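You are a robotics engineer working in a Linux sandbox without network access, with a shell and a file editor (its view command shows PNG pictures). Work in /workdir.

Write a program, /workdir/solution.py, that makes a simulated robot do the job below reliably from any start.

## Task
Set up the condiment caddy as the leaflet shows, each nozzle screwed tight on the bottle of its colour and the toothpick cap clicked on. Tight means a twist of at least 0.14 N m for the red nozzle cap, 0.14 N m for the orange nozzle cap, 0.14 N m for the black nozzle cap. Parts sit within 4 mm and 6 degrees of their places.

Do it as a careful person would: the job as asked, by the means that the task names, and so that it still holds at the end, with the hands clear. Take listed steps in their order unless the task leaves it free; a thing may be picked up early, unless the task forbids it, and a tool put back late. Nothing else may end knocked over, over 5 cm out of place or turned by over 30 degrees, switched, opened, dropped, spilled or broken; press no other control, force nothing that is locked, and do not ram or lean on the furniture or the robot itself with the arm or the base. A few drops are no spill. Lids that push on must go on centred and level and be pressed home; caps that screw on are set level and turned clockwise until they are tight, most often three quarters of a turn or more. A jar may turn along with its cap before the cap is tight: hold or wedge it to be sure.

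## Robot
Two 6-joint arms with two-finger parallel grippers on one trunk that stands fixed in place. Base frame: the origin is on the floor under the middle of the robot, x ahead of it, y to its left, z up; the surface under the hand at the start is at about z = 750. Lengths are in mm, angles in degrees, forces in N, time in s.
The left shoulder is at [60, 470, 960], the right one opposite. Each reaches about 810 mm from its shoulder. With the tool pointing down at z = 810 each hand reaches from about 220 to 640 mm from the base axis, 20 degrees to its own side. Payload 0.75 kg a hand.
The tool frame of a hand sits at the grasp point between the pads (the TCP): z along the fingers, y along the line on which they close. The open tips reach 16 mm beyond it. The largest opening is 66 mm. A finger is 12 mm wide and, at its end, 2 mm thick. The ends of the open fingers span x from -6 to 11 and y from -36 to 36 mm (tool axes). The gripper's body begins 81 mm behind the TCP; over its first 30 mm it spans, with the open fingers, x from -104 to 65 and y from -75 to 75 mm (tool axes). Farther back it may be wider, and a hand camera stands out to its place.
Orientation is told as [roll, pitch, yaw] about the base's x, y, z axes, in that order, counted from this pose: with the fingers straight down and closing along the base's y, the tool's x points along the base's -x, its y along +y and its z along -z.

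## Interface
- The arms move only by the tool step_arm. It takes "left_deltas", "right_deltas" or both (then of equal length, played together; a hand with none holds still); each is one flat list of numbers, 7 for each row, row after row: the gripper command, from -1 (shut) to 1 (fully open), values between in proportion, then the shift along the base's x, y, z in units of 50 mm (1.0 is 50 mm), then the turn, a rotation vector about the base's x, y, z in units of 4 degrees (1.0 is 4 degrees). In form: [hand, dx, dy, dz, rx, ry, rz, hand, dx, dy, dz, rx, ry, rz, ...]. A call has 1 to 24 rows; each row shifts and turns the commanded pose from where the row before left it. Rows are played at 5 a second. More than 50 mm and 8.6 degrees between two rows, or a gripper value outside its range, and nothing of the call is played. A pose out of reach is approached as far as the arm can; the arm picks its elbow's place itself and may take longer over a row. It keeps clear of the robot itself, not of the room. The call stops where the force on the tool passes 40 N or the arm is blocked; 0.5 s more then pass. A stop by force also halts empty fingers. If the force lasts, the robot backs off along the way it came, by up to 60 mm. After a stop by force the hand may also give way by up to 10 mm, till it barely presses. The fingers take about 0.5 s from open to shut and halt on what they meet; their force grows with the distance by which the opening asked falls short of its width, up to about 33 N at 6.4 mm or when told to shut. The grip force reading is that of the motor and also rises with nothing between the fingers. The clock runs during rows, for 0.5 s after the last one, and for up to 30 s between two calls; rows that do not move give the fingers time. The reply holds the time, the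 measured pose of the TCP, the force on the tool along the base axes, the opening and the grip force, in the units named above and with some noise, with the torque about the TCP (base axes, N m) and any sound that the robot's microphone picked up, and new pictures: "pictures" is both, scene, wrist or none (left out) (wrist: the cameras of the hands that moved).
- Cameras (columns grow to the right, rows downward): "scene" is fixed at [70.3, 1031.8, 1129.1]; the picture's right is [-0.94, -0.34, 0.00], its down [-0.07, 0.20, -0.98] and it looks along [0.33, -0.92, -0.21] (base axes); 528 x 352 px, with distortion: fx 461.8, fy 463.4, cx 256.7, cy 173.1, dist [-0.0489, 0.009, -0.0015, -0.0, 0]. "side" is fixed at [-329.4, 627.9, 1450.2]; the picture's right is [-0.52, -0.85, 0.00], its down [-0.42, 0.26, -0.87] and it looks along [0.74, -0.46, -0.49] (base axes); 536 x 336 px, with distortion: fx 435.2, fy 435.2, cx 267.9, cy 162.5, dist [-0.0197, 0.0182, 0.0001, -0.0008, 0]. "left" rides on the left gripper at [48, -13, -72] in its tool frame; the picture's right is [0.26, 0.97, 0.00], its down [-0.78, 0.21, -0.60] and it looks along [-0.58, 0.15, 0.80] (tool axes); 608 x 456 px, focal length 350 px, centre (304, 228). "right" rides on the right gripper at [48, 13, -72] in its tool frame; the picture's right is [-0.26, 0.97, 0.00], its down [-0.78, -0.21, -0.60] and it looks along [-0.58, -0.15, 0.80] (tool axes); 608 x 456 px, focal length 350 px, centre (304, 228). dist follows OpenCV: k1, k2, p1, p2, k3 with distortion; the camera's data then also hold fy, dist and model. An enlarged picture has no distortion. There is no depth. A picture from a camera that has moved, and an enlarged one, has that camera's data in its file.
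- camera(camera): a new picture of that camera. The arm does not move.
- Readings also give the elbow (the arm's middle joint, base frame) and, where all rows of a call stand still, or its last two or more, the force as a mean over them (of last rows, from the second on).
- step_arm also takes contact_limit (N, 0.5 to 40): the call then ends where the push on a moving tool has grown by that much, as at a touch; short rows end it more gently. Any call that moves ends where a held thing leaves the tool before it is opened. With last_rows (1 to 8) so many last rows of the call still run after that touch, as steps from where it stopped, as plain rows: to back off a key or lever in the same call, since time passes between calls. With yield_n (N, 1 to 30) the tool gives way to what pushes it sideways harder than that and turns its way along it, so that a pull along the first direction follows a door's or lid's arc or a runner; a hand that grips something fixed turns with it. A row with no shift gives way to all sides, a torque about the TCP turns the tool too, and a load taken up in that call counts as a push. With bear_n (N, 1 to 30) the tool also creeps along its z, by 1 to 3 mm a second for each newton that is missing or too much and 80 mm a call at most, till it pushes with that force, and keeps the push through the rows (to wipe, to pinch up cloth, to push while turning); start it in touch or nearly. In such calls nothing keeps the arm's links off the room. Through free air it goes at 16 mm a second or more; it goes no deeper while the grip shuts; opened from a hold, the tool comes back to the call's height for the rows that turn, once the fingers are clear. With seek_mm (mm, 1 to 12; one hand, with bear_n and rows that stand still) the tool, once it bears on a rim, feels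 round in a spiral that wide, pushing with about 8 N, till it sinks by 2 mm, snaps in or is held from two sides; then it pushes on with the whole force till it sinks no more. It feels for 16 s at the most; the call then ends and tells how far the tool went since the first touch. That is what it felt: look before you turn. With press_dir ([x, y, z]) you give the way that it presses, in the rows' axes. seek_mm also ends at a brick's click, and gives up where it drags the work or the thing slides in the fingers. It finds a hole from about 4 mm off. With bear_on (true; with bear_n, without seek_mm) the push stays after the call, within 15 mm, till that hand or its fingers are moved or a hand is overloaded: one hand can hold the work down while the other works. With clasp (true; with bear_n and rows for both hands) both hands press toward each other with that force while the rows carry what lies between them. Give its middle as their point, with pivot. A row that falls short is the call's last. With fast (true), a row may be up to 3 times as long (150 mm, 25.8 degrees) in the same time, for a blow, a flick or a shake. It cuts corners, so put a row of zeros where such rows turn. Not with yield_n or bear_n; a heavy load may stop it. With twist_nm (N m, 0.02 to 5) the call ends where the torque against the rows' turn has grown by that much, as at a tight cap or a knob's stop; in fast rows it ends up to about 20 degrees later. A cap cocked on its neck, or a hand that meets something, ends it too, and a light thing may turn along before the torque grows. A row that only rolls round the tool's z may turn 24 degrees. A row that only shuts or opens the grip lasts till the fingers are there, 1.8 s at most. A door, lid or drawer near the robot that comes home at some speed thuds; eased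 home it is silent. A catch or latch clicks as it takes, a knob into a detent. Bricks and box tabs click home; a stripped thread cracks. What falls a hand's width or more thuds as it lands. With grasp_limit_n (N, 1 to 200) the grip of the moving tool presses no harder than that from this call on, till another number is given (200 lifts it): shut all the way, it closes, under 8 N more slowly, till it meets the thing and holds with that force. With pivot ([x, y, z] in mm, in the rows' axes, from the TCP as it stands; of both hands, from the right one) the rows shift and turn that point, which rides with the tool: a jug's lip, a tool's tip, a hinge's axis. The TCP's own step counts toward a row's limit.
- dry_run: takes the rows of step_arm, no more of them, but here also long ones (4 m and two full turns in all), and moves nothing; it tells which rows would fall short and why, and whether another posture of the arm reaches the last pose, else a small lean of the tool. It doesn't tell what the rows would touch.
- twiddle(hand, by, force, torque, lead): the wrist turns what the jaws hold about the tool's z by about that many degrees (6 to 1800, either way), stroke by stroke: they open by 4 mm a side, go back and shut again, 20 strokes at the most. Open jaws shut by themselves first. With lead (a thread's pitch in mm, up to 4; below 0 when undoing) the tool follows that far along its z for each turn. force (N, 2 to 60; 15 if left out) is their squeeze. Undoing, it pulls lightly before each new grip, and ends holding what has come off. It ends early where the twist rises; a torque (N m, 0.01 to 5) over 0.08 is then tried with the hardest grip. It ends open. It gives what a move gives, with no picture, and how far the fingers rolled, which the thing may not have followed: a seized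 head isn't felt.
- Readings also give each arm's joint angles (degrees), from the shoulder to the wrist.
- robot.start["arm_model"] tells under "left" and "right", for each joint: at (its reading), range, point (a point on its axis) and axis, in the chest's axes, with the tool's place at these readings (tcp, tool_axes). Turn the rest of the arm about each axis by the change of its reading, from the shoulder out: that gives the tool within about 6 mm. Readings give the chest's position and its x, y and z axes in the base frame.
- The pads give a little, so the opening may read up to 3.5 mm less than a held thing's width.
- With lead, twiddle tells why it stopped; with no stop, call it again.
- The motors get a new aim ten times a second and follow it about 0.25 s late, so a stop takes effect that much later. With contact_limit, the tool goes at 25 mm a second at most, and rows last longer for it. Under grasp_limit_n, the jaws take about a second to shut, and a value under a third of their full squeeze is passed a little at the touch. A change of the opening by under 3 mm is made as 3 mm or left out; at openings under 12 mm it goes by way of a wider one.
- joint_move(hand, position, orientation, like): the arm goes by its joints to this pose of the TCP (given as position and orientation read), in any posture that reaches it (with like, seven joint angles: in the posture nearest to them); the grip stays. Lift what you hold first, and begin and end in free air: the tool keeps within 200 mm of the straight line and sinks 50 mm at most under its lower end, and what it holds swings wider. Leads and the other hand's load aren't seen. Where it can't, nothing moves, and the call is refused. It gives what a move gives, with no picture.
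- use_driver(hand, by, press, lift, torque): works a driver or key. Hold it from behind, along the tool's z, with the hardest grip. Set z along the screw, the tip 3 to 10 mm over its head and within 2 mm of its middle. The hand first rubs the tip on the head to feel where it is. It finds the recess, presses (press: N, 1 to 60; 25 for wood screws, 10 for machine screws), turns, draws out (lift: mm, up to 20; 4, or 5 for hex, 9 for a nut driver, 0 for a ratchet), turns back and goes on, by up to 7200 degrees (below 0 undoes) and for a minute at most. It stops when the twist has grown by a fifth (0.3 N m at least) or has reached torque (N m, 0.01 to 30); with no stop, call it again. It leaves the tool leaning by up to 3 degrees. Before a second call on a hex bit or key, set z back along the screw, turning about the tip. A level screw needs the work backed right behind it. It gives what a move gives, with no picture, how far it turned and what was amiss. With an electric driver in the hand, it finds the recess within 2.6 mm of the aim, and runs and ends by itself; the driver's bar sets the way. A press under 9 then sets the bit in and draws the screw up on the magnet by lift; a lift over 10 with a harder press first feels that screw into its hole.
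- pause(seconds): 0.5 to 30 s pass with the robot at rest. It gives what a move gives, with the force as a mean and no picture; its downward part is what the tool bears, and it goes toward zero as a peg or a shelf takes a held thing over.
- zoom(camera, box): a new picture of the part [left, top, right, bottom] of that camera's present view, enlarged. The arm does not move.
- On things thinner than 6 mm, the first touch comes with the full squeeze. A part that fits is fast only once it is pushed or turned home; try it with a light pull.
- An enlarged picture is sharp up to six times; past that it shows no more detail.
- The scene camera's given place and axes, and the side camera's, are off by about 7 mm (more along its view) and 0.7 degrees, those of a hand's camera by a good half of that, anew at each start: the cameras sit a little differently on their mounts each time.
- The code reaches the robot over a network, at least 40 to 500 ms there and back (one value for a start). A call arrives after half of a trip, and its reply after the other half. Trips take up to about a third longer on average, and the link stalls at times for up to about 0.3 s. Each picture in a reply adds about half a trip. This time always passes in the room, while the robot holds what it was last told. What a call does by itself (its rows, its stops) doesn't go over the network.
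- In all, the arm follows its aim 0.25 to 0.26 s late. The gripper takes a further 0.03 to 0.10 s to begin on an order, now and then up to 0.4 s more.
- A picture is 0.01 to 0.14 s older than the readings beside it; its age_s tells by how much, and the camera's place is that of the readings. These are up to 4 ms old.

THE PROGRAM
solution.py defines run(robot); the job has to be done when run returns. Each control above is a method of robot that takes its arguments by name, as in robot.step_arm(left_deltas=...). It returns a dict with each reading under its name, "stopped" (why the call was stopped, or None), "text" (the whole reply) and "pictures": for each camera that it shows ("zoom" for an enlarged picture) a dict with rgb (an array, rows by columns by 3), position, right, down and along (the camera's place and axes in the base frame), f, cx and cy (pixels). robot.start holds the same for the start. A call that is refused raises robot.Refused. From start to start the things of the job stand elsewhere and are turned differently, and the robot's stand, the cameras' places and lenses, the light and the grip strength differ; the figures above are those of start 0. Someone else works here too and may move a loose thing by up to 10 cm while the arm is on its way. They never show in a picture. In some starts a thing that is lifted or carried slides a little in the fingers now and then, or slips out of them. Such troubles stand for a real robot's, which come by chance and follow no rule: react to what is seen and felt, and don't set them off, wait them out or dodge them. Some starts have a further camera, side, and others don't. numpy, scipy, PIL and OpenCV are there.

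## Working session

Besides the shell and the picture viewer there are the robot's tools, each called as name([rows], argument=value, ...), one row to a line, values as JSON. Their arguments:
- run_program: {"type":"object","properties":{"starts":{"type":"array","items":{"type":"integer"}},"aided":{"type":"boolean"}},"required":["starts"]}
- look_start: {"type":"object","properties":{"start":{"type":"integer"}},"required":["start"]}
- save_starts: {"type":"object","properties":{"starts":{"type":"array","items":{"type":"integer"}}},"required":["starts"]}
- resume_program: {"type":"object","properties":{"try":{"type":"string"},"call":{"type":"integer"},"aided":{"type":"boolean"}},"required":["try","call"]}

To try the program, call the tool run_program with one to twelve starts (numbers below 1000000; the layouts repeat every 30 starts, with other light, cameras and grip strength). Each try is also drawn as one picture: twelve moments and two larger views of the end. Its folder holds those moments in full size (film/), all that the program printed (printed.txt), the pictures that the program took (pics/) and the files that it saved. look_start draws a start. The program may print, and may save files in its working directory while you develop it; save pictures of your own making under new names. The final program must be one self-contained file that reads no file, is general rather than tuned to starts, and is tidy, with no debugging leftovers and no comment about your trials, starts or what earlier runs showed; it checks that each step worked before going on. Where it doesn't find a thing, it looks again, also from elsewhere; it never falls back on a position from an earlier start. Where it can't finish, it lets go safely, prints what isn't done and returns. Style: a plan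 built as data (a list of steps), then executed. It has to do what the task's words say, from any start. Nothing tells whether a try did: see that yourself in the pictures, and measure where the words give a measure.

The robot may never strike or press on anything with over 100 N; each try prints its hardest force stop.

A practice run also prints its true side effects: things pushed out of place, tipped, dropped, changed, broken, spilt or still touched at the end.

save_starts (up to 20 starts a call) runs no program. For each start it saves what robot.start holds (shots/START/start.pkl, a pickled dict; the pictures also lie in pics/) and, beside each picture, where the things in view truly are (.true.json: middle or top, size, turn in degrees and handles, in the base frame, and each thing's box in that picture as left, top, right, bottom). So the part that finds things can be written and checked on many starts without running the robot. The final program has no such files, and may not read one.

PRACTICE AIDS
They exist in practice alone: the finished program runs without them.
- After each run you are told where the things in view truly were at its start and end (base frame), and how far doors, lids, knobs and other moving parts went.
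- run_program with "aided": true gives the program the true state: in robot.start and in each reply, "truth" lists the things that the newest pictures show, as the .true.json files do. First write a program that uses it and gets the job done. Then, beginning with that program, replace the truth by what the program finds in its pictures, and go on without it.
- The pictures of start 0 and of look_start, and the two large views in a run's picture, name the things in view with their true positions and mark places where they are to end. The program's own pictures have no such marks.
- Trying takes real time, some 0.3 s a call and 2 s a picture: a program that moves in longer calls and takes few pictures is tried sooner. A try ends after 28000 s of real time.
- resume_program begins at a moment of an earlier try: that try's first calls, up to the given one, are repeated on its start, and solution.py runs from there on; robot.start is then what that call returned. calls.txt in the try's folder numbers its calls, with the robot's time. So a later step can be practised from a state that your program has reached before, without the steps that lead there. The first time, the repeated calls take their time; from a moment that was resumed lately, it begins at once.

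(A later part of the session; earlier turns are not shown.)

```bash
cd /workdir; cat src/40_edges.py src/45_find.py
```

```text
# ---------------------------------------------------------------- fitting shapes to pictures

def unhidden(points, eye, placed, shrink=1.5):
    """Which points an eye sees past some shapes."""
    seen = np.ones(len(points), bool)
    for shape, T in placed:
        back = inverse(T)
        seen &= ~shape.hides(apply(back, points), apply(back, eye), shrink)
    return seen


class View:
    """A picture with its camera's pose and the things that stand in front of the camera."""

    def __init__(self, picture, camera, screens=(), gain=1.0):
        self.rgb = picture["rgb"]
        self.gain = gain
        self.image = cv2.GaussianBlur(self.rgb.astype(np.float32), (0, 0), 0.7)
        self.focal = picture["f"]
        self.centre = np.array([picture["cx"], picture["cy"]]) - 0.5
        self.size = np.array(self.rgb.shape[1::-1])
        self.camera = camera
        self.screens = list(screens)
        self.arm = self.q = self.earlier = None

    def taken_at(self, q):
        """The same picture, as if its arm had had these joint angles."""
        view, tool = copy.copy(self), self.arm.tool(q)
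        view.camera, view.screens = tool @ self.arm.mount, self.arm.fingers(tool, self.arm.opening)
        return view

    def project(self, points):
        """Pixels and depths of points in the base frame."""
        local = (points - self.camera[:3, 3]) @ self.camera[:3, :3]
        depth = local[..., 2]
        return self.centre + self.focal * local[..., :2] / np.maximum(depth, 1)[..., None], depth

    def inside(self, pixels, margin=3):
        return ((pixels > margin) & (pixels < self.size - 1 - margin)).all(axis=-1)

    def clear(self, points, others=()):
        """Which points neither the hand nor the other things hide."""
        return unhidden(points, self.camera[:3, 3], [*self.screens, *others], -0.8)

    def blanked(self, mask, placed):
        for shape, T in placed:
            for solid in shape.solids:
                pixels, depth = self.project(apply(T, solid))
                if depth.max() > 20:
                    outline = cv2.convexHull(np.clip(pixels, -9000, 9000).astype(np.int32))
                    cv2.fillConvexPoly(mask, outline, 0)
                    cv2.polylines(mask, [outline], True, 0, 6)
        return mask

    def window(self):
        """Ones where the picture shows more than the hand's own fingers."""
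        return self.blanked(np.pad(np.ones(self.size[::-1] - 4, np.uint8), 2), self.screens)

    def without(self, placed):
        """The same view with known things left out of its window."""
        view = copy.copy(self)
        view.window = self.blanked(self.window.copy(), placed)
        return view

    def lines(self):
        """From 0 to 1: how clearly a thin bright line runs by each pixel."""
        light = np.log(self.image[..., 2] + 20)
        ridge = cv2.dilate(cv2.morphologyEx(light, cv2.MORPH_TOPHAT, np.ones((7, 7))), np.ones((3, 3)))
        return ridge ** 2 / (ridge ** 2 + 0.06)

    def greens(self):
        """The same view showing only what is green, without its grooves and glints."""
        red, green, blue = cv2.split(self.image * np.float32(self.gain))
        share = np.clip((green - red - np.maximum(blue - green, 0)) / (green + 20) / 0.12 - 0.35, 0, 1)
        view = copy.copy(self)
        view.image = cv2.merge([cv2.GaussianBlur(
            60 + 40 * cv2.morphologyEx(share, cv2.MORPH_CLOSE, np.ones((9, 9))), (0, 0), 0.7)] * 3)
        return view

    def colours(self, points, image=None):
        """The colours at a grid of points, and which of these are in view."""
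        pixels, depth = self.project(points)
        seen = (lookup(self.window, pixels) > 0) & (depth > 20)
        return lookup(self.image, pixels) * self.gain if image is None else lookup(image, pixels), seen


def lookup(image, pixels):
    pixels = pixels.astype(np.float32)
    return cv2.remap(image, pixels[..., 0], pixels[..., 1], cv2.INTER_LINEAR,
                     borderMode=cv2.BORDER_REPLICATE)


@dataclass
class Contour:
    """The lines of a shape that a view should show, as points."""
    points: np.ndarray
    pixels: np.ndarray
    across: np.ndarray
    slope: np.ndarray
    weight: np.ndarray
    outer: np.ndarray


def contour(view, shape, T, others=(), most=350):
    eye = apply(inverse(T), view.camera[:3, 3])
    rays = unit(eye - shape.points)
    left, right = (shape.left * rays).sum(1), (shape.right * rays).sum(1)
    outer = left * right < 0
    index = np.flatnonzero(outer | (shape.sharp & (left > 0.08) & (right > 0.08)))
    pixels, depth = view.project(apply(T, shape.points[index]))
    index = index[view.inside(pixels) & (depth > 20)]
    index = index[~shape.hides(shape.points[index], eye, 0.15)]
    index = index[view.clear(apply(T, shape.points[index]), others)]
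    thinning = max(1.0, len(index) / most)
    index = index[np.arange(0, len(index) - 0.5, thinning).astype(int)]
    points = apply(T, shape.points[index])
    pixels, depth = view.project(points)
    step = view.project(points + 0.01 * shape.tangents[index] @ T[:3, :3].T)[0] - pixels
    across = unit(step[:, ::-1] * [-1, 1])
    sideways = -(across * (pixels - view.centre)).sum(1)
    gradient = np.c_[across * view.focal, sideways] / depth[:, None] @ view.camera[:3, :3].T
    slope = np.c_[gradient, np.cross(points - apply(T, shape.middle), gradient)]
    weight = np.minimum(1, 100 * norm(step) * thinning / 5)
    return Contour(shape.points[index], pixels, across, slope, weight, outer[index])


def edges_across(view, lines, reach, count=6):
    """Offsets and strengths of the clearest edges that run beside each point of a contour."""
    offsets = np.arange(-reach - 1.5, reach + 1.6, 0.5)
    along = lines.across[:, None, ::-1] * [-1, 1]
    grid = lines.pixels[:, None] + offsets[None, :, None] * lines.across[:, None]
    before, middle, after = (lookup(view.image, grid + s * along) for s in (-1.3, 0, 1.3))
    values = (before + middle + after) / 3
    change = values[:, 2:] - values[:, :-2]
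    size = np.sqrt((change ** 2).sum(2) + 3 * change.var(axis=2) * 3)
    lengthwise = norm(after - before)[:, 1:-1] / 2.6
    light = values[:, 1:-1].mean(2) + 40
    a, b, c = size[:, :-2], size[:, 1:-1], size[:, 2:]
    contrast = np.maximum(b - 1.5 * lengthwise[:, 1:-1], 0) / light[:, 1:-1]
    strength = contrast ** 2 / (contrast ** 2 + 0.07 ** 2) * (1 + np.minimum(contrast, 0.3)) / 1.3
    strength *= (b > a) & (b >= c) & view.inside(grid[:, 2:-2], 1)
    place = offsets[2:-2] + 0.25 * (a - c) / np.minimum(a - 2 * b + c, -1e-6)
    best = np.argsort(-strength, axis=1)[:, :count]
    return np.take_along_axis(place, best, 1), np.take_along_axis(strength, best, 1)


@dataclass
class Fit:
    """support: the share of the expected lines that was found; amount: how much was expected."""
    pose: np.ndarray
    support: float = 0.0
    amount: float = 0.0
    information: np.ndarray = field(default_factory=lambda: np.zeros((6, 6)))


def freedom(xy, z=0.0, lean=0.0, yaw=0.0):
    """How far a pose may be off: shifts and turns along the base's axes."""
    return np.diag([xy, xy, z, lean, lean, yaw])


def search(slope, weight, places, strengths, rounds=6, count=500):
    """The change of pose, in units of its spread, that puts most lines on edges."""
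    size = slope.shape[1]
    crowd = np.vstack([np.zeros(size), RANDOM.normal(size=(count, size))])
    reach = norm(slope)
    for level in range(rounds):
        scale = 0.35 * 0.6 ** level
        width = np.maximum(scale * reach, 0.8)[:, None]
        ticks = np.linspace(-1, 1, 161) * (3 * reach[:, None] + 3)
        table = (strengths[:, None] * np.exp(
            -0.5 * ((ticks[..., None] - places[:, None]) / width[..., None]) ** 2)).max(axis=2)
        column = np.clip(np.rint(80 + 80 * (crowd @ slope.T) / ticks[:, -1]), 0, 160).astype(int)
        score = table[np.arange(len(slope)), column] @ weight / weight.sum()
        order = np.argsort(0.004 * (crowd ** 2).sum(1) - score)
        best = crowd[order[:40]]
        parents = best[RANDOM.integers(40, size=count)]
        spread = scale * RANDOM.uniform(0.2, 1.2, (count, 1))
        crowd = np.vstack([best, parents + spread * RANDOM.normal(size=(count, size))])
    return crowd[0]


def fit(views, shape, T, spread, others=(), passes=(1.0, 0.25, 0.0, 0.0), blur=0.25, worth=np.inf):
    """Moves a shape, within the given spread, until its lines lie on the pictures' edges.

    worth: as how many independent measurements a picture counts at the most
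    """
    views = [*views, *(view.greens for view in views if shape is BUNDLE)]
    spread = spread[:, norm(spread.T) > 0]
    total, result = np.zeros(spread.shape[1]), Fit(T)
    for share in passes:
        found = [(view, contour(view, shape, T, others)) for view in views]
        found = [(view, lines) for view, lines in found if len(lines.weight) > 5]
        if not found:
            return Fit(T)
        slope = np.vstack([lines.slope for _, lines in found])
        weight = np.concatenate([lines.weight * np.where(lines.outer, 1, 0.6) for _, lines in found])
        moved = slope @ spread
        reach = np.clip(np.ceil(2.5 * share * np.percentile(norm(moved), 80)), 4, 60)
        places, strengths = (np.vstack(part) for part in
                             zip(*[edges_across(view, lines, reach) for view, lines in found]))
        change = np.zeros_like(total)
        if share:
            change = share * search(moved * share, weight, places, strengths)
        noise = np.hypot(0.45, blur * norm(slope[:, :3]))
        for width in (2.5, 1.8, 1.3, 1.0, 1.0):
            miss = (places - (moved @ change)[:, None]) / noise[:, None]
            match = strengths * np.exp(-0.5 * (miss / (1.3 * width)) ** 2)
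            k = match.argmax(axis=1)[:, None]
            match, miss = (np.take_along_axis(x, k, 1)[:, 0] for x in (match, miss))
            trust = weight * match / noise ** 2 * min(1, worth * len(found) / weight.sum())
            change += np.linalg.solve(moved.T @ (moved * trust[:, None]) + np.eye(len(total)),
                                      moved.T @ (trust * miss * noise) - total - change)
        total += change
        step = spread @ change
        T = shifted(turned(T, rot(step[3:]), apply(T, shape.middle)), step[:3])
        result = Fit(T, weight @ match / weight.sum(), weight.sum(),
                     slope.T @ (slope * trust[:, None]))
    return result


# ---------------------------------------------------------------- finding things

TABLE_COLOUR = np.array([125, 95, 66])
COLOURS = {  # in shade, in bright light, and how closely the hue keeps to that
    "wood": ((88, 59, 33), (200, 160, 155), 0.08), "beech": ((160, 117, 62), (220, 184, 134), 0.06),
    "pale": ((135, 130, 100), (255, 255, 245), 0.07), "grey": ((34, 31, 27), (218, 222, 223), 0.06),
    "relish": ((70, 84, 28), (125, 140, 90), 0.09), "teal": ((37, 67, 52), (116, 196, 160), 0.13),
    "green": ((17, 40, 19), (97, 167, 108), 0.16), "sky": ((53, 62, 66), (173, 217, 242), 0.09),
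    "blue": ((24, 31, 53), (89, 139, 236), 0.18), "brown": ((32, 20, 14), (130, 62, 24), 0.065),
    "red": ((54, 8, 1), (243, 91, 75), 0.17), "orange": ((73, 28, 1), (255, 160, 66), 0.18),
    "black": ((17, 9, 4), (50, 46, 44), 0.1), "paper": ((110, 98, 76), (200, 204, 215), 0.05)}
CELL = 4.0
TABLE_SIZE = np.array([700, 1004])


def likeness(rgb, colour):
    """From 0 to 1: how well balanced pixels match a colour, in whatever light."""
    dark, bright, hue = COLOURS[colour]
    axes = np.float32([[1 / hue, 0, 1.6], [-1 / hue, -1 / hue, 1.6], [0, 1 / hue, 1.6]])
    dark, bright, shade = (np.log(np.float32(x) + 8) @ axes for x in (dark, bright, rgb))
    shade, track = shade - dark, bright - dark
    shade -= np.clip(shade @ track / (track @ track), 0, 1)[..., None] * track
    return np.exp(-np.einsum("...i,...i", shade, shade) / 4)


def vote(views, points, colour, others=None):
    """The share of the views that show a colour at each of a grid of points, and their number."""
    total, count = np.zeros(points.shape[:2]), np.zeros(points.shape[:2])
    for view in views:
        rgb, seen = view.colours(points, view.lines if colour == "line" else None)
        if others is not None:
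            seen &= view.clear(points[0], others)
        total[seen] += rgb[seen] if colour == "line" else likeness(rgb[seen], colour)
        count += seen
    return total / (count + 0.6), count


def table_grid(low, high, z=0.0):
    xs, ys = (np.arange(a, b, CELL) for a, b in zip(low, high))
    return np.stack([*np.meshgrid(xs, ys), np.full((len(ys), len(xs)), TABLE + z)], -1)


def outskirts(thing, T):
    """Points on the table around a thing."""
    points = apply(T, thing.shape.corners)
    points = points[points[:, 2] < points[:, 2].min() + 45]
    ways = ring(0, 1)[::6] @ rz(heading(T[:3, 0])).T
    return (points[(points @ ways.T).argmax(axis=0)] + 16 * ways) * (1 - UP)


def proposals(views, thing, rests, area, allowed, count=12):
    """The poses on the table at which the views best show a thing's colours."""
    grid, found = table_grid(*area), []

    @functools.cache
    def layer(colour, z):
        return np.float32(vote(views, grid + z * UP, colour)[0])

    def share(colour, points):
        return sum(cv2.warpAffine(
            layer(colour, 6 * round(z / 6)), np.array([[1, 0, -x / CELL], [0, 1, -y / CELL]]),
            grid.shape[1::-1], flags=cv2.INTER_NEAREST) for x, y, z in points) / len(points)

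    for rest in rests:
        period = thing.period if rest[2, 2] > 0.99 else 2 * np.pi
        step = np.clip(12 / thing.shape.radius, 4 * DEG, 15 * DEG)
        yaws = np.arange(-35 * DEG, 35 * DEG, step) if thing.shape is LEAFLET else np.arange(0, period or step, step)
        for yaw in yaws:
            T = pose(rz(yaw)) @ rest
            around = outskirts(thing, T)
            score = allowed * np.sqrt(share("wood", around))
            for colour, points in thing.paint.items():
                points = apply(T, points)
                contrast = share(colour, points) - 0.6 * share(colour, around + np.median(points[:, 2]) * UP)
                score *= np.maximum(contrast, 0.01) ** (1 / len(thing.paint))
            for _ in range(3):
                _, peak, _, (column, row) = cv2.minMaxLoc(score)
                found.append((peak, shifted(T, grid[row, column])))
                cv2.circle(score, (column, row), 6, 0, -1)
    chosen = []
    for peak, T in sorted(found, key=lambda item: -item[0]):
        ends = apply(T, [thing.shape.low, thing.shape.high] if thing.period else
                     [thing.shape.low * UP, thing.shape.high * UP])
        if len(chosen) < count and peak > 0.4 * (chosen[0][0] if chosen else 0.1) and all(
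                norm(ends - old).max() > 0.35 * thing.shape.radius for _, _, old in chosen):
            chosen.append((peak, T, ends))
    return [T for _, T, _ in chosen]


def painted(views, thing, T, others):
    """How well the views show a thing's colours at a pose, and what share of it they can see."""
    votes = [vote(views, apply(T, points)[None], colour, others) for colour, points in thing.paint.items()]
    return (np.mean([(share * (count + 0.6)).sum() / (count.sum() + 0.5) for share, count in votes]),
            np.mean([count.mean() for _, count in votes]))


def clearest(views, thing, T, others, count):
    """The views that show most of a thing, from different sides."""
    points, chosen = apply(T, thing.shape.skin), []
    merit = {}
    for view in views:
        pixels, depth = view.project(points)
        seen = view.inside(pixels) & (depth > 20)
        if seen.any():
            merit[view] = view.clear(points[seen], others).sum() / np.sqrt(depth[seen].mean())
    while merit and len(chosen) < count:
        chosen.append(max(merit, key=merit.get))
        del merit[chosen[-1]]
        for view in merit:
            apart = angle(*(v.camera[:3, 3] - points.mean(axis=0) for v in (view, chosen[-1])))
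            merit[view] *= min(1, 0.6 + apart)
    return chosen


def loose(thing, T, xy, yaw):
    """The freedom of a thing that rests on something level."""
    return freedom(xy, 0, 0, yaw if thing.period or abs(T[2, 2]) < 0.99 else 0)


def best_supported(rig, views, thing, poses, reach=5.0):
    """The pose, near one of these, that the views bear out best, with its merit from 0 to 1."""
    others, best = rig.placed([thing]), (0.0, None)
    for T in poses:
        spread = loose(thing, T, reach, np.clip(2 * reach / thing.shape.radius, 3 * DEG, 18 * DEG))
        found = fit(clearest(views, thing, T, others, 4), thing.shape, T, spread, others, blur=0.6)
        merit = found.support * np.sqrt(painted(views, thing, found.pose, others)[0])
        best = max(best, (merit, found.pose), key=lambda item: item[0])
        if merit > 0.5:
            break
    return best


def detect(rig, views, thing, rests, area=None):
    """Searches the table, or a part of it, for a thing."""
    area = rig.table if area is None else area
    grid = table_grid(*area)
    cells = grid.reshape(-1, 3)
    known = Obstacles([(shape, T) for shape, T in [*rig.room.items(), *rig.placed([thing])]
                       if shape is not RACK or thing.topple is not None])
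    allowed = (rig.inside_table(cells) > 0) & (known.gaps(cells + 14 * UP, floor=False) > 8)
    unexplained = [view.without(rig.placed([thing])) for view in views]
    poses = proposals(unexplained, thing, rests, area, np.float32(allowed).reshape(grid.shape[:2]))
    return best_supported(rig, views, thing, poses, max(5, thing.shape.radius / 18))


def table_corners(views):
    """The near right and the far left corner of the table."""
    grid = table_grid((120, -720), (700, 620))

    def edges(axis):
        total, count, step = 0, 0, 2.5 * np.eye(3)[axis]
        for view in views:
            (a, seen), (b, _) = view.colours(grid + step), view.colours(grid - step)
            change = norm(cv2.blur(np.log((a + 8) / (b + 8)), (15, 1) if axis else (1, 15)))
            total, count = total + seen * change ** 2 / (change ** 2 + 0.04), count + seen
        return cv2.blur(total / (count + 0.5), (1, 3) if axis else (3, 1))

    width = round(TABLE_SIZE[1] / CELL)
    sides = edges(1)[:, 25:].mean(axis=1)
    rows = np.arange(width) + (sides[:-width] + sides[width:]).argmax()
    wood = vote(views, grid[rows], "wood")[0].mean(axis=0)
    front = edges(0)[rows].mean(axis=0) + np.convolve(wood, np.repeat([1, 0, -1], [12, 1, 12]) / 20, "same")
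    corner = grid[rows[0], 12 + front[12:70].argmax(), :2]
    return corner, corner + TABLE_SIZE
```

```bash
cd /workdir; cat src/50_motion.py src/60_calibrate.py
```

```text
# ---------------------------------------------------------------- moving without collisions

class Obstacles:
    """Rounded boxes and balls to keep clear of, and the table."""

    def __init__(self, placed, balls=None, leeway=0.0):
        blocks = np.vstack([shape.blocks for shape, _ in placed])
        frames = np.array([T for shape, T in placed for _ in shape.blocks])
        self.axes = frames[:, :3, :3]
        self.middles = frames[:, :3, 3] + np.einsum("bij,bj->bi", self.axes, blocks[:, :3])
        self.sizes = norm(blocks[:, 3:6])
        self.corners = blocks[:, 6:]
        self.halves = blocks[:, 3:6] - self.corners * [1, 1, 0]
        self.balls, self.leeway = balls, leeway

    def gaps(self, centres, radii=0.0, floor=True):
        """The free space around each ball."""
        gaps = centres[:, 2] - TABLE if floor else np.full(len(centres), 99.0)
        low, high = centres.min(axis=0), centres.max(axis=0)
        near = norm(self.middles - np.clip(self.middles, low, high)) < self.sizes + 80
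        if near.any():
            local = (centres - self.middles[near, None]) @ self.axes[near]
            out = abs(local) - self.halves[near, None]
            x, y, z = out[..., 0], out[..., 1], out[..., 2]
            flat = (np.hypot(np.maximum(x, 0), np.maximum(y, 0)) + np.minimum(np.maximum(x, y), 0)
                    - self.corners[near])
            solid = np.hypot(np.maximum(flat, 0), np.maximum(z, 0)) + np.minimum(np.maximum(flat, z), 0)
            gaps = np.minimum(gaps, solid.min(axis=0))
        if self.balls is not None:
            others, sizes = self.balls
            near = norm(others - np.clip(others, low, high)) < sizes + 80
            if near.any():
                apart = norm(centres - others[near, None]) - sizes[near, None]
                gaps = np.minimum(gaps, apart.min(axis=0))
        return gaps - radii + self.leeway


def between(arm, a, b, hold=None):
    """Joint angles along a move; a held thing tips no more than it has to."""
    if hold is None:
        span = norm(arm.tool(b)[:3, 3] - arm.tool(a)[:3, 3])
        return list(np.linspace(a, b, 2 + int(max(span / 18, abs(b - a).max() / (3.5 * DEG))))[1:])
    path, loose = [a], between(arm, a, b)
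    first, last = ((arm.tool(q) @ hold)[:3, 2] for q in (a, b))
    for k, q in enumerate(loose, 1):
        T = arm.tool(q)
        wanted = unit(first + (last - first) * k / len(loose))
        q = arm.joints(turned(T, swing((T @ hold)[:3, 2], wanted), T[:3, 3] - HAND * T[:3, 2]), True)
        if q is None or abs(q - path[-1]).max() > 14 * DEG:
            return None
        path.append(q)
    return path[1:]


def straight(arm, A, B, step=8.0):
    """Joint angles along a straight move of the tool, or None."""
    turn = norm(rotvec(B[:3, :3] @ A[:3, :3].T))
    count = 1 + int(max(norm(B[:3, 3] - A[:3, 3]) / step, turn / (4 * DEG)))
    path = [arm.joints(blend(A, B, t), True) for t in np.linspace(0, 1, count + 1)]
    if any(q is None for q in path) or abs(np.diff(path, axis=0)).max() > 20 * DEG:
        return None
    return path[1:]


class Rig:
    """The robot and what is known of the things around it."""

    def __init__(self, robot):
        self.robot = robot
        self.arms = [Arm(name, robot.start) for name in ("left", "right")]
        self.things = catalogue()
        self.room = {DECK: np.eye(4), WALL: pose(p=(0, -600, 0))}
        self.unknown = NOT_YET_SEEN
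        self.table = None
        self.first_views, self.first_places = [], {}
        self.leeway = 0.0
        self.bumps = self.snaps = 0
        self.reply = robot.start

    def other(self, arm):
        return self.arms[1 - self.arms.index(arm)]

    def placed(self, but=()):
        adrift = [rider for thing in self.things.values() if thing.pose is None
                  for rider in self.riders(thing)]
        return [(thing.shape, thing.pose) for thing in self.things.values()
                if thing not in adrift and thing not in but]

    def holder(self, thing):
        return next((arm for arm in self.arms if arm.load is thing), None)

    def riders(self, thing):
        """A thing and all that is seated on it."""
        return [thing] + [rider for other in self.things.values()
                          if other.base is thing and other.seated for rider in self.riders(other)]

    def move(self, thing, T):
        """Notes a new pose of a thing, and so of all that is seated on it."""
        thing.pose = T
        if thing.seated:
            thing.on_base = inverse(thing.base.pose) @ T
        for rider in self.riders(thing)[1:]:
            rider.pose = rider.base.pose @ rider.on_base

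    def forget(self, thing):
        if thing.pose is not None:
            thing.last_seen, thing.pose, thing.seated = thing.pose, None, False

    def inside_table(self, points):
        """How far points lie inside the table's edges."""
        return np.minimum(points[:, :2] - self.table[0], self.table[1] - points[:, :2]).min(axis=1)

    def obstacles(self, arm=None, but=()):
        """Everything but some things and their riders; for an arm, the other arm too."""
        balls = None
        if arm is not None:
            other = self.other(arm)
            centres, radii = other.balls(other.q, other.opening)
            keep = (radii > 0) | (np.arange(len(radii)) % 7 == 0)
            balls = centres[keep], radii[keep] + 30
            but = (*but, arm.load)
        but = [rider for thing in but if thing for rider in self.riders(thing)]
        return Obstacles([*self.room.items(), *self.unknown, *self.placed(but)], balls, self.leeway)

    def call(self, control, **arguments):
        try:
            self.reply = getattr(self.robot, control)(**arguments)
        except self.robot.Refused as refusal:
            raise Trouble(f"a call was refused: {refusal}") from refusal
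        self.snaps += bool(re.search("heard.*(snap|click)", self.reply["text"]))
        for arm in self.arms:
            arm.read(self.reply)
            if arm.load is not None:
                self.move(arm.load, arm.tool() @ arm.hold)
        return self.reply

    def send(self, arm, commands, **options):
        """Plays one row for each commanded pose; returns why it was stopped, if it was."""
        for k in range(0, len(commands), 24):
            batch, rows = commands[k:k + 24], []
            for A, B in zip([arm.command, *batch], batch):
                rows += [2 * arm.grip / WIDEST - 1, *(B[:3, 3] - A[:3, 3]) / 50,
                         *rotvec(B[:3, :3] @ A[:3, :3].T) / (4 * DEG)]
            reply = self.call("step_arm", **{arm.name + "_deltas": list(map(float, rows))}, **options)
            arm.command = batch[-1]
            stopped = reply["stopped"] or ("out of reach" in reply["text"] and "out of reach")
            if stopped:
                arm.restart()
                self.bumps += bool(re.search("force|blocked", stopped))
            if arm.load is not None and not arm.holds(arm.grasp.width):
                raise Lost(arm.load)
            if stopped:
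                return stopped
        return None

    def play(self, arm, path, speed=200.0, rest=0, **options):
        """Moves through joint angles at an even pace, then rests for some rows."""
        rises = abs(np.diff([q[1] for q in (arm.aim, *path)]))
        poses = [arm.command, *map(arm.command_for, path)]
        lengths = [max(norm(B[:3, 3] - A[:3, 3]) / (speed / 5),
                       norm(rotvec(B[:3, :3] @ A[:3, :3].T)) / (8 * DEG * min(1, speed / 100)),
                       rise / arm.shoulder_pace(q) * (1 + self.bumps / 2), 1e-6)
                   for A, B, q, rise in zip(poses, poses[1:], path, rises)]
        marks = np.r_[0, np.cumsum(lengths)]
        ticks = np.linspace(0, marks[-1], 2 + int(marks[-1]))[1:]
        places = np.interp(ticks, marks, np.arange(len(poses)))
        commands = [blend(poses[k], poses[k + 1], t - k)
                    for t in places for k in [min(int(t), len(poses) - 2)]]
        return self.send(arm, commands + commands[-1:] * rest, **options)

    def open(self, arm, width, **options):
        arm.grip = float(np.clip(width, 0, WIDEST))
        self.send(arm, [arm.command], **options)

    def gap(self, arm, q, obstacles, opening=None, load=None, hold=None):
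        """The least free space around an arm and what it holds."""
        centres, radii = arm.balls(q, arm.opening if opening is None else opening)
        if load is not None:
            skin = apply(arm.tool(q) @ hold, load.shape.skin)
            centres, radii = np.vstack([centres, skin]), np.r_[radii, np.zeros(len(skin))]
        return obstacles.gaps(centres, radii).min()

    def route(self, arm, goal):
        """A clear way to joint angles, over the table: direct, or by postures tried at random."""
        obstacles, start = self.obstacles(arm), arm.aim
        hold = arm.hold if arm.load is not None else None

        def gap(q):
            return self.gap(arm, q, obstacles, max(arm.opening, arm.grip), arm.load, hold)

        def inside(q):
            """How far the hand is from the robot's body, or its load from the table's edge."""
            if hold is None:
                return arm.tool(q)[0, 3] - NEAREST
            return self.inside_table(apply(arm.tool(q) @ hold, [arm.load.shape.middle]))[0] - 45

        ends = [(arm.tool(q)[:3, 3], gap(q)) for q in (start, goal)]
        outermost = min(0, inside(start), inside(goal)) - 10

        def leg(a, b, margin):
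            path = between(arm, a, b, hold)
            for k in RANDOM.permutation(len(path or [])):
                here = arm.tool(path[k])[:3, 3]
                needed = min([margin] + [room - 2 + 0.15 * norm(here - end) for end, room in ends])
                if inside(path[k]) < outermost * (22 / margin) ** 2 or gap(path[k]) < needed:
                    return None
            return path

        def wander(q, reach, stray):
            T = arm.tool(q)
            inward = unit((arm.shoulder - T[:3, 3]) * (1 - UP))
            shift = RANDOM.uniform(0.2, 1) * UP + RANDOM.uniform() ** 2 * inward + RANDOM.normal(0, stray, 3)
            turn = RANDOM.normal(0, stray, 3) * (UP + 0.4 * (1 - UP) * (hold is None))
            return arm.joints(shifted(turned(T, rot(turn), T[:3, 3]), reach * shift))

        def shortened(path, margin):
            for _ in range(25):
                i, j = sorted(RANDOM.integers(len(path), size=2))
                if j - i > len(between(arm, path[i], path[j])) + 1:
                    path = path[:i + 1] + (leg(path[i], path[j], margin) or path[i + 1:j + 1]) + path[j + 1:]
            return path

        direct = leg(start, goal, 22)
        if direct:
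            return direct
        trees = [[start]], [[goal]]
        for attempt in range(900):
            margin, mine, theirs = max(22 - attempt / 25, 7), trees[attempt % 2], trees[1 - attempt % 2]
            way = mine[RANDOM.integers(len(mine)) if attempt % 4 > 1 and attempt > 30 else 0]
            via = wander(way[-1], RANDOM.uniform(30, min(60 + 5 * attempt, 280)), min(0.15 + attempt / 150, 0.6))
            step = via is not None and leg(way[-1], via, margin)
            if step:
                mine.append(way + step)
                for other in sorted(theirs, key=lambda other: norm(other[-1] - via))[:3]:
                    across = leg(via, other[-1], margin)
                    if across:
                        path = shortened(mine[-1] + across[:-1] + other[::-1], margin)
                        return path[::-1][1:] if attempt % 2 else path[1:]
        return None

    def travel(self, arm, goal, rest=4):
        path = None if goal is None else self.route(arm, goal)
        if path is None:
            raise Trouble(f"the {arm.name} arm finds no clear way")
        stopped = self.play(arm, path, 160 if arm.load else 230, rest)
        if stopped:
            raise Trouble(f"the {arm.name} arm was stopped: {stopped}")

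    def glide(self, arm, T, speed=80.0, rest=0, **options):
        """A straight move from where the tool was last sent."""
        path = straight(arm, arm.tool(arm.aim), T)
        if path is None:
            raise Trouble(f"the {arm.name} arm cannot reach")
        return self.play(arm, path, speed, rest, **options)

    def learn(self, arm, gain=1.0):
        """Corrects later commands by how far the joints have come to rest from their aim."""
        arm.bias = arm.bias + gain * np.clip(arm.aim - arm.q, -4 * DEG, 4 * DEG)

    def settle(self, arm, T, back, tolerance, point=(0, 0, 0), tries=3, room=np.inf):
        """Brings a point that rides on the tool to its place; returns how far it is off.

        After a miss it backs off and comes in again, so that friction acts the same way;
        but not once it has run past its place by more than there is room.
        """
        stopped = self.glide(arm, T, 35, 1)
        q, far = arm.aim, arm.joints(shifted(T, back), True)
        for attempt in range(tries + 1):
            if stopped:
                raise Trouble(f"the {arm.name} arm was stopped: {stopped}")
            miss = apply(arm.tool(), point) - apply(T, point)
            short = miss @ unit(back)
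            if attempt and norm(miss) > 10:
                arm.restart()
                raise Trouble(f"something holds the {arm.name} hand back")
            if (attempt == tries or far is None or -short > room
                    or norm(miss - 0.55 * short * unit(back)) < tolerance):
                return miss
            self.learn(arm, 0.9 - 0.2 * attempt)
            side = np.where(far - q > -0.05 * DEG, 1, -1)
            self.play(arm, [q + side * np.maximum(abs(far - q), 0.4 * DEG)], 120)
            stopped = self.play(arm, [q], 35, 1)

    @contextlib.contextmanager
    def lenient(self, leeway):
        """Lets plans come nearer to things and to the arms' limits."""
        before, self.leeway = self.leeway, max(leeway, self.leeway)
        for arm in self.arms:
            arm.straining = True
        try:
            yield
        finally:
            self.leeway = before
            for arm in self.arms:
                arm.straining = before > 0

    def snap(self, arm, points=None):
        """A new view through a hand's camera, enlarged to show these points if any are given."""
        if points is None:
            picture = self.robot.camera(camera=arm.name)["pictures"][arm.name]
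        else:
            picture = self.robot.zoom(camera=arm.name, box=arm.frame(points))["pictures"]["zoom"]
        q, other = arm.joints_at(picture), self.other(arm)
        tool = arm.tool(q)
        view = View(picture, tool @ arm.mount, arm.fingers(tool, arm.opening), arm.gain)
        view.arm, view.q = arm, q
        if view.project(other.tool()[:3, 3])[1] > 60 and norm(other.tool()[:3, 3] - tool[:3, 3]) < 450:
            view.screens += [*other.fingers(other.tool(), other.opening), (PALM, other.tool())]
        return view


# ---------------------------------------------------------------- calibrating on the caddy

ERROR_SPREAD = np.r_[np.array([1.5, 1.5, 2, 3, 3, 3]) * DEG, [3] * 3, [0.4 * DEG] * 3,
                     [3] * 3, [0.8 * DEG] * 3]


def tool_axes(azimuth, tilt, lean=0.0, spin=0.0):
    """The tool pointing down, then tipped outward along an azimuth."""
    return rz(azimuth) @ ry(-tilt) @ rx(lean) @ TOOL_DOWN @ rz(spin)


def aimed(arm, target, distance, axes):
    """Joint angles that show a point a little above the middle of the hand's picture."""
    ray = axes @ arm.mount[:3, :3] @ unit(np.array([0, -0.18, 1]))
    return arm.joints(pose(axes, target - distance * ray - axes @ arm.mount[:3, 3]))


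def viewpoints(rig, arm, target, distances, count, wide=1.0, room=30):
    """Random clear postures from which the hand's camera is turned to a point."""
    obstacles, found = rig.obstacles(arm), []
    outward = heading(target - arm.shoulder)
    for _ in range(count * 15):
        axes = tool_axes(outward + wide * RANDOM.uniform(-60, 60) * DEG,
                         RANDOM.uniform(-35, 35) * DEG, wide * RANDOM.uniform(-25, 25) * DEG)
        q = aimed(arm, target, RANDOM.uniform(*distances), axes)
        if (q is not None and arm.tool(q)[0, 3] > NEAREST + 30
                and rig.gap(arm, q, obstacles, None, arm.load, arm.hold) > room):
            found.append(q)
            if len(found) == count:
                break
    return found


def view_from(rig, arm, q):
    rig.travel(arm, q, 6)
    return rig.snap(arm)


def park(rig, arm):
    """Moves an arm out of the other's way."""
    place = arm.shoulder + [270, -30 * arm.side, 110]
    q = arm.joints(pose(tool_axes(0, 0), place))
    if abs(q - arm.aim).max() > 2 * DEG:
        rig.travel(arm, q, 0)


def caddy_candidates(view):
    """Poses at which the picture shows dark pockets in a bright top, laid out as the caddy's."""
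    cell, half = 3.0, 56
    xs, ys = np.arange(120, 860, cell), np.arange(-520, 320, cell)
    plane = np.stack([*np.meshgrid(xs, ys), np.full((len(ys), len(xs)), TABLE + CADDY_TOP)], -1)
    light = np.log(lookup(view.image, view.project(plane)[0])[..., :2].sum(2) + 20)
    detail = np.clip(light - cv2.GaussianBlur(light, (0, 0), 6), -0.25, 0.25)
    drawn = np.zeros((2 * half + 1,) * 2, np.float32)
    for x, y, *size in [(0, 0, 135, 80, 0), *POCKETS.values()]:
        corners = ring(0, *size, x=x, y=y)[:, :2] / cell + half
        cv2.fillPoly(drawn, [(corners * 8).astype(np.int32)], float(size[0] == 135), shift=3)
    drawn -= cv2.GaussianBlur(drawn, (0, 0), 4)
    found = []
    for yaw, scale in itertools.product(range(0, 360, 5), (0.94, 1, 1.06)):
        turn = cv2.getRotationMatrix2D((half, half), -yaw, scale)
        match = cv2.matchTemplate(detail, cv2.warpAffine(drawn, turn, drawn.shape), cv2.TM_CCORR)
        _, score, _, (column, row) = cv2.minMaxLoc(match)
        top = plane[row + half, column + half]
        top = top + (top - view.camera[:3, 3]) * (1 / scale - 1)
        found.append((score / scale, pose(rz(yaw * DEG), top - CADDY_TOP * UP)))
    return [T for _, T in sorted(found, key=lambda item: -item[0])[:5]]


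def sight_caddy(view, guess, spread):
    """The caddy's pose as one picture alone shows it."""
    best = fit([view], CADDY, guess, spread) if guess is not None else Fit(None)
    if best.support < 0.5:
        best = max([best] + [fit([view], CADDY, T, freedom(5, 9, 2.5 * DEG, 2.5 * DEG))
                             for T in caddy_candidates(view)], key=lambda found: found.support)
    if best.support > 0.25:
        best = fit([view], CADDY, best.pose, freedom(3, 4, DEG, DEG), passes=(0.4, 0, 0), blur=0)
    return best


def adjust(rig, sightings, state):
    """Finds the caddy's place and both arms' errors from what the cameras saw of the caddy."""
    spread = np.r_[500, 500, 10, ERROR_SPREAD, ERROR_SPREAD]

    def adopt(x):
        rig.things["caddy"].pose = pose(rz(x[2]), (x[0], x[1], TABLE))
        for arm, errors in zip(rig.arms, x[3:].reshape(2, -1)):
            arm.set_errors(errors)

    def residuals(scaled):
        adopt(scaled * spread)
        caddy, out = rig.things["caddy"].pose, [scaled]
        for arm, q, seen, weights in sightings:
            T = arm.tool(q) @ arm.mount @ seen
            miss = weights @ np.r_[apply(T, CADDY.middle) - apply(caddy, CADDY.middle),
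                                   rotvec(T[:3, :3] @ caddy[:3, :3].T)]
            out.append(miss / (1 + miss @ miss / 30) ** 0.25)
        return np.concatenate(out)

    state = least_squares(residuals, state / spread, max_nfev=12).x * spread
    adopt(state)
    return state


def calibrate(rig, count=8):
    """Looks at the caddy from many sides with each hand; returns the views."""
    caddy, sightings, views, state = rig.things["caddy"], [], [], None
    floor = np.diag([0.25] * 3 + [0.05 * DEG] * 3) ** 2
    for arm in rig.arms[::-1]:
        park(rig, rig.other(arm))
        used = []
        for _ in range(2 * count):
            if caddy.pose is None:
                target = np.array([490, -100, TABLE]) + RANDOM.normal(0, 8, 3) * len(views) * (1 - UP)
                choices = viewpoints(rig, arm, target, (400, 460), 20, 0.4)
                q = max(choices, key=lambda q: -(arm.tool(q) @ arm.mount)[2, 2])
            else:
                choices = viewpoints(rig, arm, caddy.middle, (240, 400), 40, min(1, 0.4 + len(used) / 3))
                q = max(choices, key=lambda q: min(
                    norm((q - old) * [2, 1.5, 1.5, 1, 1, 0.6]) for old in used or [-q]))
            view = view_from(rig, arm, q)
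            views.append(view)
            doubt = 1 / (1 + len(used))
            seen = sight_caddy(view, caddy.pose, freedom(14, 10, 2.5 * DEG, 2.5 * DEG) * doubt)
            if seen.support < 0.4:
                continue
            used.append(q)
            weights = np.linalg.cholesky(np.linalg.inv(
                4 * np.linalg.inv(seen.information + 1e-6 * np.eye(6)) + floor)).T
            sightings.append((arm, view.q, inverse(view.camera) @ seen.pose, weights))
            if state is None:
                state = np.r_[seen.pose[:2, 3], heading(seen.pose[:3, 0]), np.zeros(36)]
            state = adjust(rig, sightings, state)
            if len(used) == count:
                break
        if len(used) < 4:
            raise Trouble("the caddy is not to be seen")
    views = [view.taken_at(view.q) for view in views]
    for arm in rig.arms:
        around = [view.colours(apply(caddy.pose, ring(0, 170))[None]) for view in views if view.arm is arm]
        arm.gain *= TABLE_COLOUR / np.median(np.vstack([rgb[seen] for rgb, seen in around]), axis=0)
    return views
```

```bash
cd /workdir; cat src/65_search.py; cat src/90_job.py
```

```text
# ---------------------------------------------------------------- looking for things

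SURE = 0.22


def survey(rig, views, count=6):
    """Adds views of those parts of the table that have been seen least."""
    cells = box(np.arange(220, 790, 40), np.arange(-560, 430, 40), [TABLE + 20])

    def shows(view):
        pixels, depth = view.project(cells)
        seen = view.inside(pixels, 20) & (depth > 0) & view.clear(cells)
        return seen * np.minimum(1, 430 / norm(cells - view.camera[:3, 3])) ** 3

    for arm in [arm for arm in rig.arms if arm.load is None]:
        park(rig, rig.other(arm))
        views.append(rig.snap(arm))
        choices = []
        for target in RANDOM.permutation(cells[cells[:, 1] * arm.side > -150])[:120]:
            choices += [(q, shows(views[-1].taken_at(q))) for q in viewpoints(rig, arm, target, (290, 420), 1)]
        known = sum(map(shows, views))
        chosen = []
        for _ in range(count):
            q, seen = max(choices, key=lambda choice: choice[1] @ (1 + known) ** -2.0)
            choices = [choice for choice in choices if abs(choice[0] - q).max() > 12 * DEG]
            chosen.append(q)
            known = known + seen
        for q in sorted(chosen, key=lambda q: q[0] * arm.side):
            views.append(view_from(rig, arm, q))


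def views_around(rig, points, count, distances=(230, 360)):
    """Views of some points from different sides; so many by each free hand."""
    target, placed = (points.min(axis=0) + points.max(axis=0)) / 2, rig.placed()
    views, known = [], np.zeros(len(points))

    def merit(choice):
        _, eye, seen = choice
        apart = min([1] + [angle(eye - target, view.camera[:3, 3] - target) for view in views])
        return (0.05 + (seen / (1 + known)).mean()) * apart

    for arm in [arm for arm in rig.arms if arm.load is None]:
        park(rig, rig.other(arm))
        choices = [(q, eye, unhidden(points, eye, placed))
                   for q in viewpoints(rig, arm, target, distances, 30)
                   for eye in [(arm.tool(q) @ arm.mount)[:3, 3]]]
        for _ in range(min(count, len(choices))):
            q, _, seen = max(choices, key=merit)
            views.append(view_from(rig, arm, q))
            known += seen
    return views


def revisit(rig, points, count=6):
    """Takes again those of the first views that best show some points, from different sides."""
    target, placed, chosen = points.mean(axis=0), rig.placed(), []

    def merit(view):
        pixels, depth = view.project(points)
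        apart = min([0.6] + [angle(view.camera[:3, 3] - target, old.camera[:3, 3] - target) for old in chosen])
        return (view.inside(pixels) & view.clear(points, placed) & (depth > 0)).mean() * apart / depth.max()

    choices = [view for view in rig.first_views if view.arm.load is None
               and rig.gap(view.arm, view.q, rig.obstacles()) > 20]
    while choices and len(chosen) < count:
        chosen.append(max(choices, key=merit))
        choices.remove(chosen[-1])
    views = []
    for old in sorted(chosen, key=lambda view: (view.arm.side, view.q[0])):
        park(rig, rig.other(old.arm))
        views.append(view_from(rig, old.arm, old.q))
        views[-1].earlier = old
    return views


def near_seat(thing, T, reach):
    """Whether a pose is about over the thing's seat."""
    return (thing.base is not None and thing.base.pose is not None
            and norm(T[:2, 3] - thing.goal[:2, 3]) < reach)


def recognise_card(rig, views):
    """Finds the card beside the handle, and with it the rack in which both stand."""
    handle, card, rack = (rig.things[name] for name in ("handle", "card", "rack"))
    places = [P @ inverse(HANDLE_IN_RACK) @ CARD_IN_RACK for P in handle.variants(handle.pose)]
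    merit, T = best_supported(rig, views, card, places, 3)
    if merit > SURE / 3:
        card.pose, rack.pose, rack.confirmed = T, T @ inverse(CARD_IN_RACK), True


def recognise(rig, views, thing, rests, area=None):
    """Notes where the views show a thing; tells whether they do."""
    merit, T = detect(rig, views, thing, rests, area)
    if thing.shape is LEAFLET and T is not None and merit < 0.35:
        beside = [T @ pose(p=(x, 0, 0)) for x in range(-160, 161, 20)]
        merit, T = best_supported(rig, views, thing, beside, 12)
    if thing.last_seen is not None:
        likely = [P for P in (thing.last_seen, thing.taken_from) if P is not None]
        if near_seat(thing, thing.last_seen, 25):
            likely.append(thing.goal)
        merit, T = max((merit, T), best_supported(rig, views, thing, likely), key=lambda item: item[0])
        thing.confirmed = T is not None and distance(thing, T, thing.last_seen) < 5
    if merit < SURE * (0.5 if thing.shape is LEAFLET else 1):
        return False
    rig.move(thing, T)
    if thing.shape is LEAFLET:
        rig.room[LEAFLET_STAND] = T @ inverse(pose(LEAFLET_LEAN))
    if thing.shape is HANDLE and rig.things["card"].taken_from is None and not lying(thing):
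        recognise_card(rig, views)
    return True


def look_round(rig):
    """Calibrates the arms and finds all things."""
    views = calibrate(rig)
    for _ in range(3):
        survey(rig, views)
        rig.table = table_corners(views)
        rig.room[WALL] = pose(p=(0, min(-600, rig.table[0][1]), 0))
        missing = [thing for thing in rig.things.values()
                   if thing.pose is None and not recognise(rig, views, thing, thing.rests)]
        if not any(thing.grips for thing in missing):
            break
    rig.unknown, rig.first_views = [], views
    rig.first_places = {thing: thing.pose for thing in rig.things.values() if thing.pose is not None}


def locate(rig, thing):
    """Looks for a thing again: around where it was last seen, then on the whole table."""
    rests, views = (*thing.rests, *thing.falls), []
    for reach in (130, 220, None) if thing.last_seen is not None else (None,):
        area = None
        if thing.last_seen is not None:
            near = np.r_[apply(thing.last_seen, thing.shape.middle)[:2], TABLE]
            wary = box((-130, 130), (-130, 130), (0, min(thing.shape.high[2], 125)))
            rig.unknown = [(Shape([wary], step=999), pose(p=near))]
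        if reach is None:
            survey(rig, views)
        else:
            around = near + box((-0.6, 0, 0.6), (-0.6, 0, 0.6), [15 / reach]) * reach
            views += views_around(rig, around, 2, (130 + reach, 230 + reach))
            area = near[:2] - reach - thing.shape.radius / 2, near[:2] + reach + thing.shape.radius / 2
        rig.unknown = []
        if views and recognise(rig, views, thing, rests, area):
            if near_seat(thing, thing.pose, 9) and abs(thing.pose[2, 3] - thing.goal[2, 3]) < 9:
                check_seat(rig, views, thing)
            return
    raise Trouble(f"the {thing.name} is not to be found")


def take_stock(rig):
    """Looks over the table for whether the loose things still are where they were."""
    views = []
    survey(rig, views, 4)
    for thing in rig.things.values():
        if thing.grips and thing.pose is not None and not thing.seated and not rig.holder(thing):
            if clearest(views, thing, thing.pose, rig.placed([thing]), 1) and best_supported(
                    rig, views, thing, [thing.pose])[0] < SURE / 2:
                rig.forget(thing)
                locate(rig, thing)


# ---------------------------------------------------------------- the job

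PLAN = [  # the leaflet's steps; the things of one step may come in any order
    ("back row", ["pot", "cup", "tissue box"]),
    ("lid on the pot", ["lid"]),
    ("front row", ["red bottle", "orange bottle", "black bottle", "jar"]),
    ("nozzles screwed on", ["red nozzle", "orange nozzle", "black nozzle"]),
    ("cap clicked on", ["jar cap"]),
    ("handle in its slot", ["handle"]),
    ("table number in the handle", ["card"]),
    ("chopsticks in the cup", ["chopsticks"]),
    ("empty rack left where it stood", ["rack"])]


def withdraw(rig, arm):
    """Opens an empty hand and takes it up and away."""
    arm.load = None
    if arm.grip < arm.opening + 3:
        rig.open(arm, arm.opening + 14)
    for way in (-STANDOFF * arm.tool()[:3, 2], 60 * UP):
        T = shifted(arm.tool(arm.aim), way)
        if T[2, 3] < TABLE + 260 and straight(arm, arm.tool(arm.aim), T) and rig.glide(arm, T):
            return


def put_away(rig, arm):
    stance = insist(plan_leaving, rig, arm)
    if stance is None:
        raise Trouble(f"no place is found to leave the {arm.load.name}")
    put(rig, arm.load, stance)


def carry_on(rig, arm):
    """Takes what a hand holds to its seat, to the other hand, or to the table for a new grasp."""
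    way = insist(plan_onward, rig, arm)
    if way is None:
        return put_away(rig, arm)
    _, kind, stance = way
    {"seat": seat, "table": put, "hands": hand_over}[kind](rig, arm.load, stance)


def recover(rig, trouble, bumped):
    """Gets ready to go on after something went wrong."""
    rig.unknown = NOT_YET_SEEN if rig.table is None else []
    for arm in rig.arms:
        arm.push = np.zeros(6)
        if arm.load is None or not arm.holds(arm.grasp.width):
            withdraw(rig, arm)
    if isinstance(trouble, Lost) and not rig.holder(trouble.thing):
        rig.forget(trouble.thing)
    if bumped:
        take_stock(rig)


def done(thing):
    if thing.shape is RACK:
        return thing.taken_from is None or (
            thing.pose is not None and distance(thing, thing.pose, thing.taken_from) < 25)
    return thing.seated and thing.due and (thing.fastened or not thing.sink)


def advance(rig, thing):
    """Makes the next move toward having a thing in its seat, and fast there."""
    arm = rig.holder(thing)
    lost = [other for other in (*thing.bases, thing) if other.pose is None]
    laden = [other for other in rig.arms if other.load not in (None, thing)]
    if laden:
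        put_away(rig, laden[0])
    elif lost:
        locate(rig, lost[0])
    elif thing.shape is RACK:
        slide_rack(rig, thing.taken_from)
    elif not thing.due:
        advance(rig, thing.base)
    elif thing.seated:
        (screw if thing.shape is NOZZLE else click)(rig, thing)
    elif arm is None:
        fetch(rig, thing)
    else:
        carry_on(rig, arm)


def persist(rig, action, finished, patience=6):
    """Repeats an action until it has had its effect, recovering from troubles in between."""
    trouble, bumps, allowed = None, rig.bumps, rig.bumps + 3
    for _ in range(25):
        try:
            if trouble:
                bumped, bumps = rig.bumps > bumps, rig.bumps
                recover(rig, trouble, bumped)
            if finished() or patience == 0 or rig.bumps >= allowed:
                return
            trouble = None
            action()
        except Trouble as latest:
            print(f"Trouble: {latest}.")
            trouble, patience = latest, max(patience - 1, 0)


def free_hands(rig):
    for arm in rig.arms:
        persist(rig, lambda: put_away(rig, arm), lambda: arm.load is None, 2)


def inspect(rig, things):
    """Looks over the caddy for whether these things still are in their seats."""
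    things = [thing for thing in things if thing.seated]
    views = views_around(rig, np.vstack([thing.dots(15) for thing in things]), 3, (280, 380)) if things else []
    for thing in things:
        if thing.pose is not None and thing.base.pose is not None:
            try:
                confirm(rig, views, thing)
            except Lost as lost:
                rig.forget(lost.thing)


def carry_out(rig, things):
    """Does one of the leaflet's steps."""
    things = [thing for thing in things if not done(thing)]
    if len(things) > 1 and all(thing.base.pose is not None and thing.pose is not None for thing in things):
        things = best_order(rig, things)
    for thing in things:
        if thing.due:
            persist(rig, lambda: advance(rig, thing), lambda: done(thing))
            free_hands(rig)


def run(robot):
    rig = Rig(robot)
    steps = [(name, [rig.things[thing] for thing in things]) for name, things in PLAN]
    parts = [thing for _, things in steps for thing in things]
    persist(rig, lambda: look_round(rig), lambda: rig.table is not None, 3)
    for _ in range(3 if rig.table is not None else 0):
        for _, things in steps:
            carry_out(rig, things)
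        with contextlib.suppress(Trouble):
            inspect(rig, parts)
        if all(map(done, parts)):
            break
    for arm in rig.arms:
        with contextlib.suppress(Trouble):
            park(rig, arm)
    for name, things in steps:
        for thing in itertools.filterfalse(done, things):
            print(f"Not done: {name} ({thing.name}).")
```

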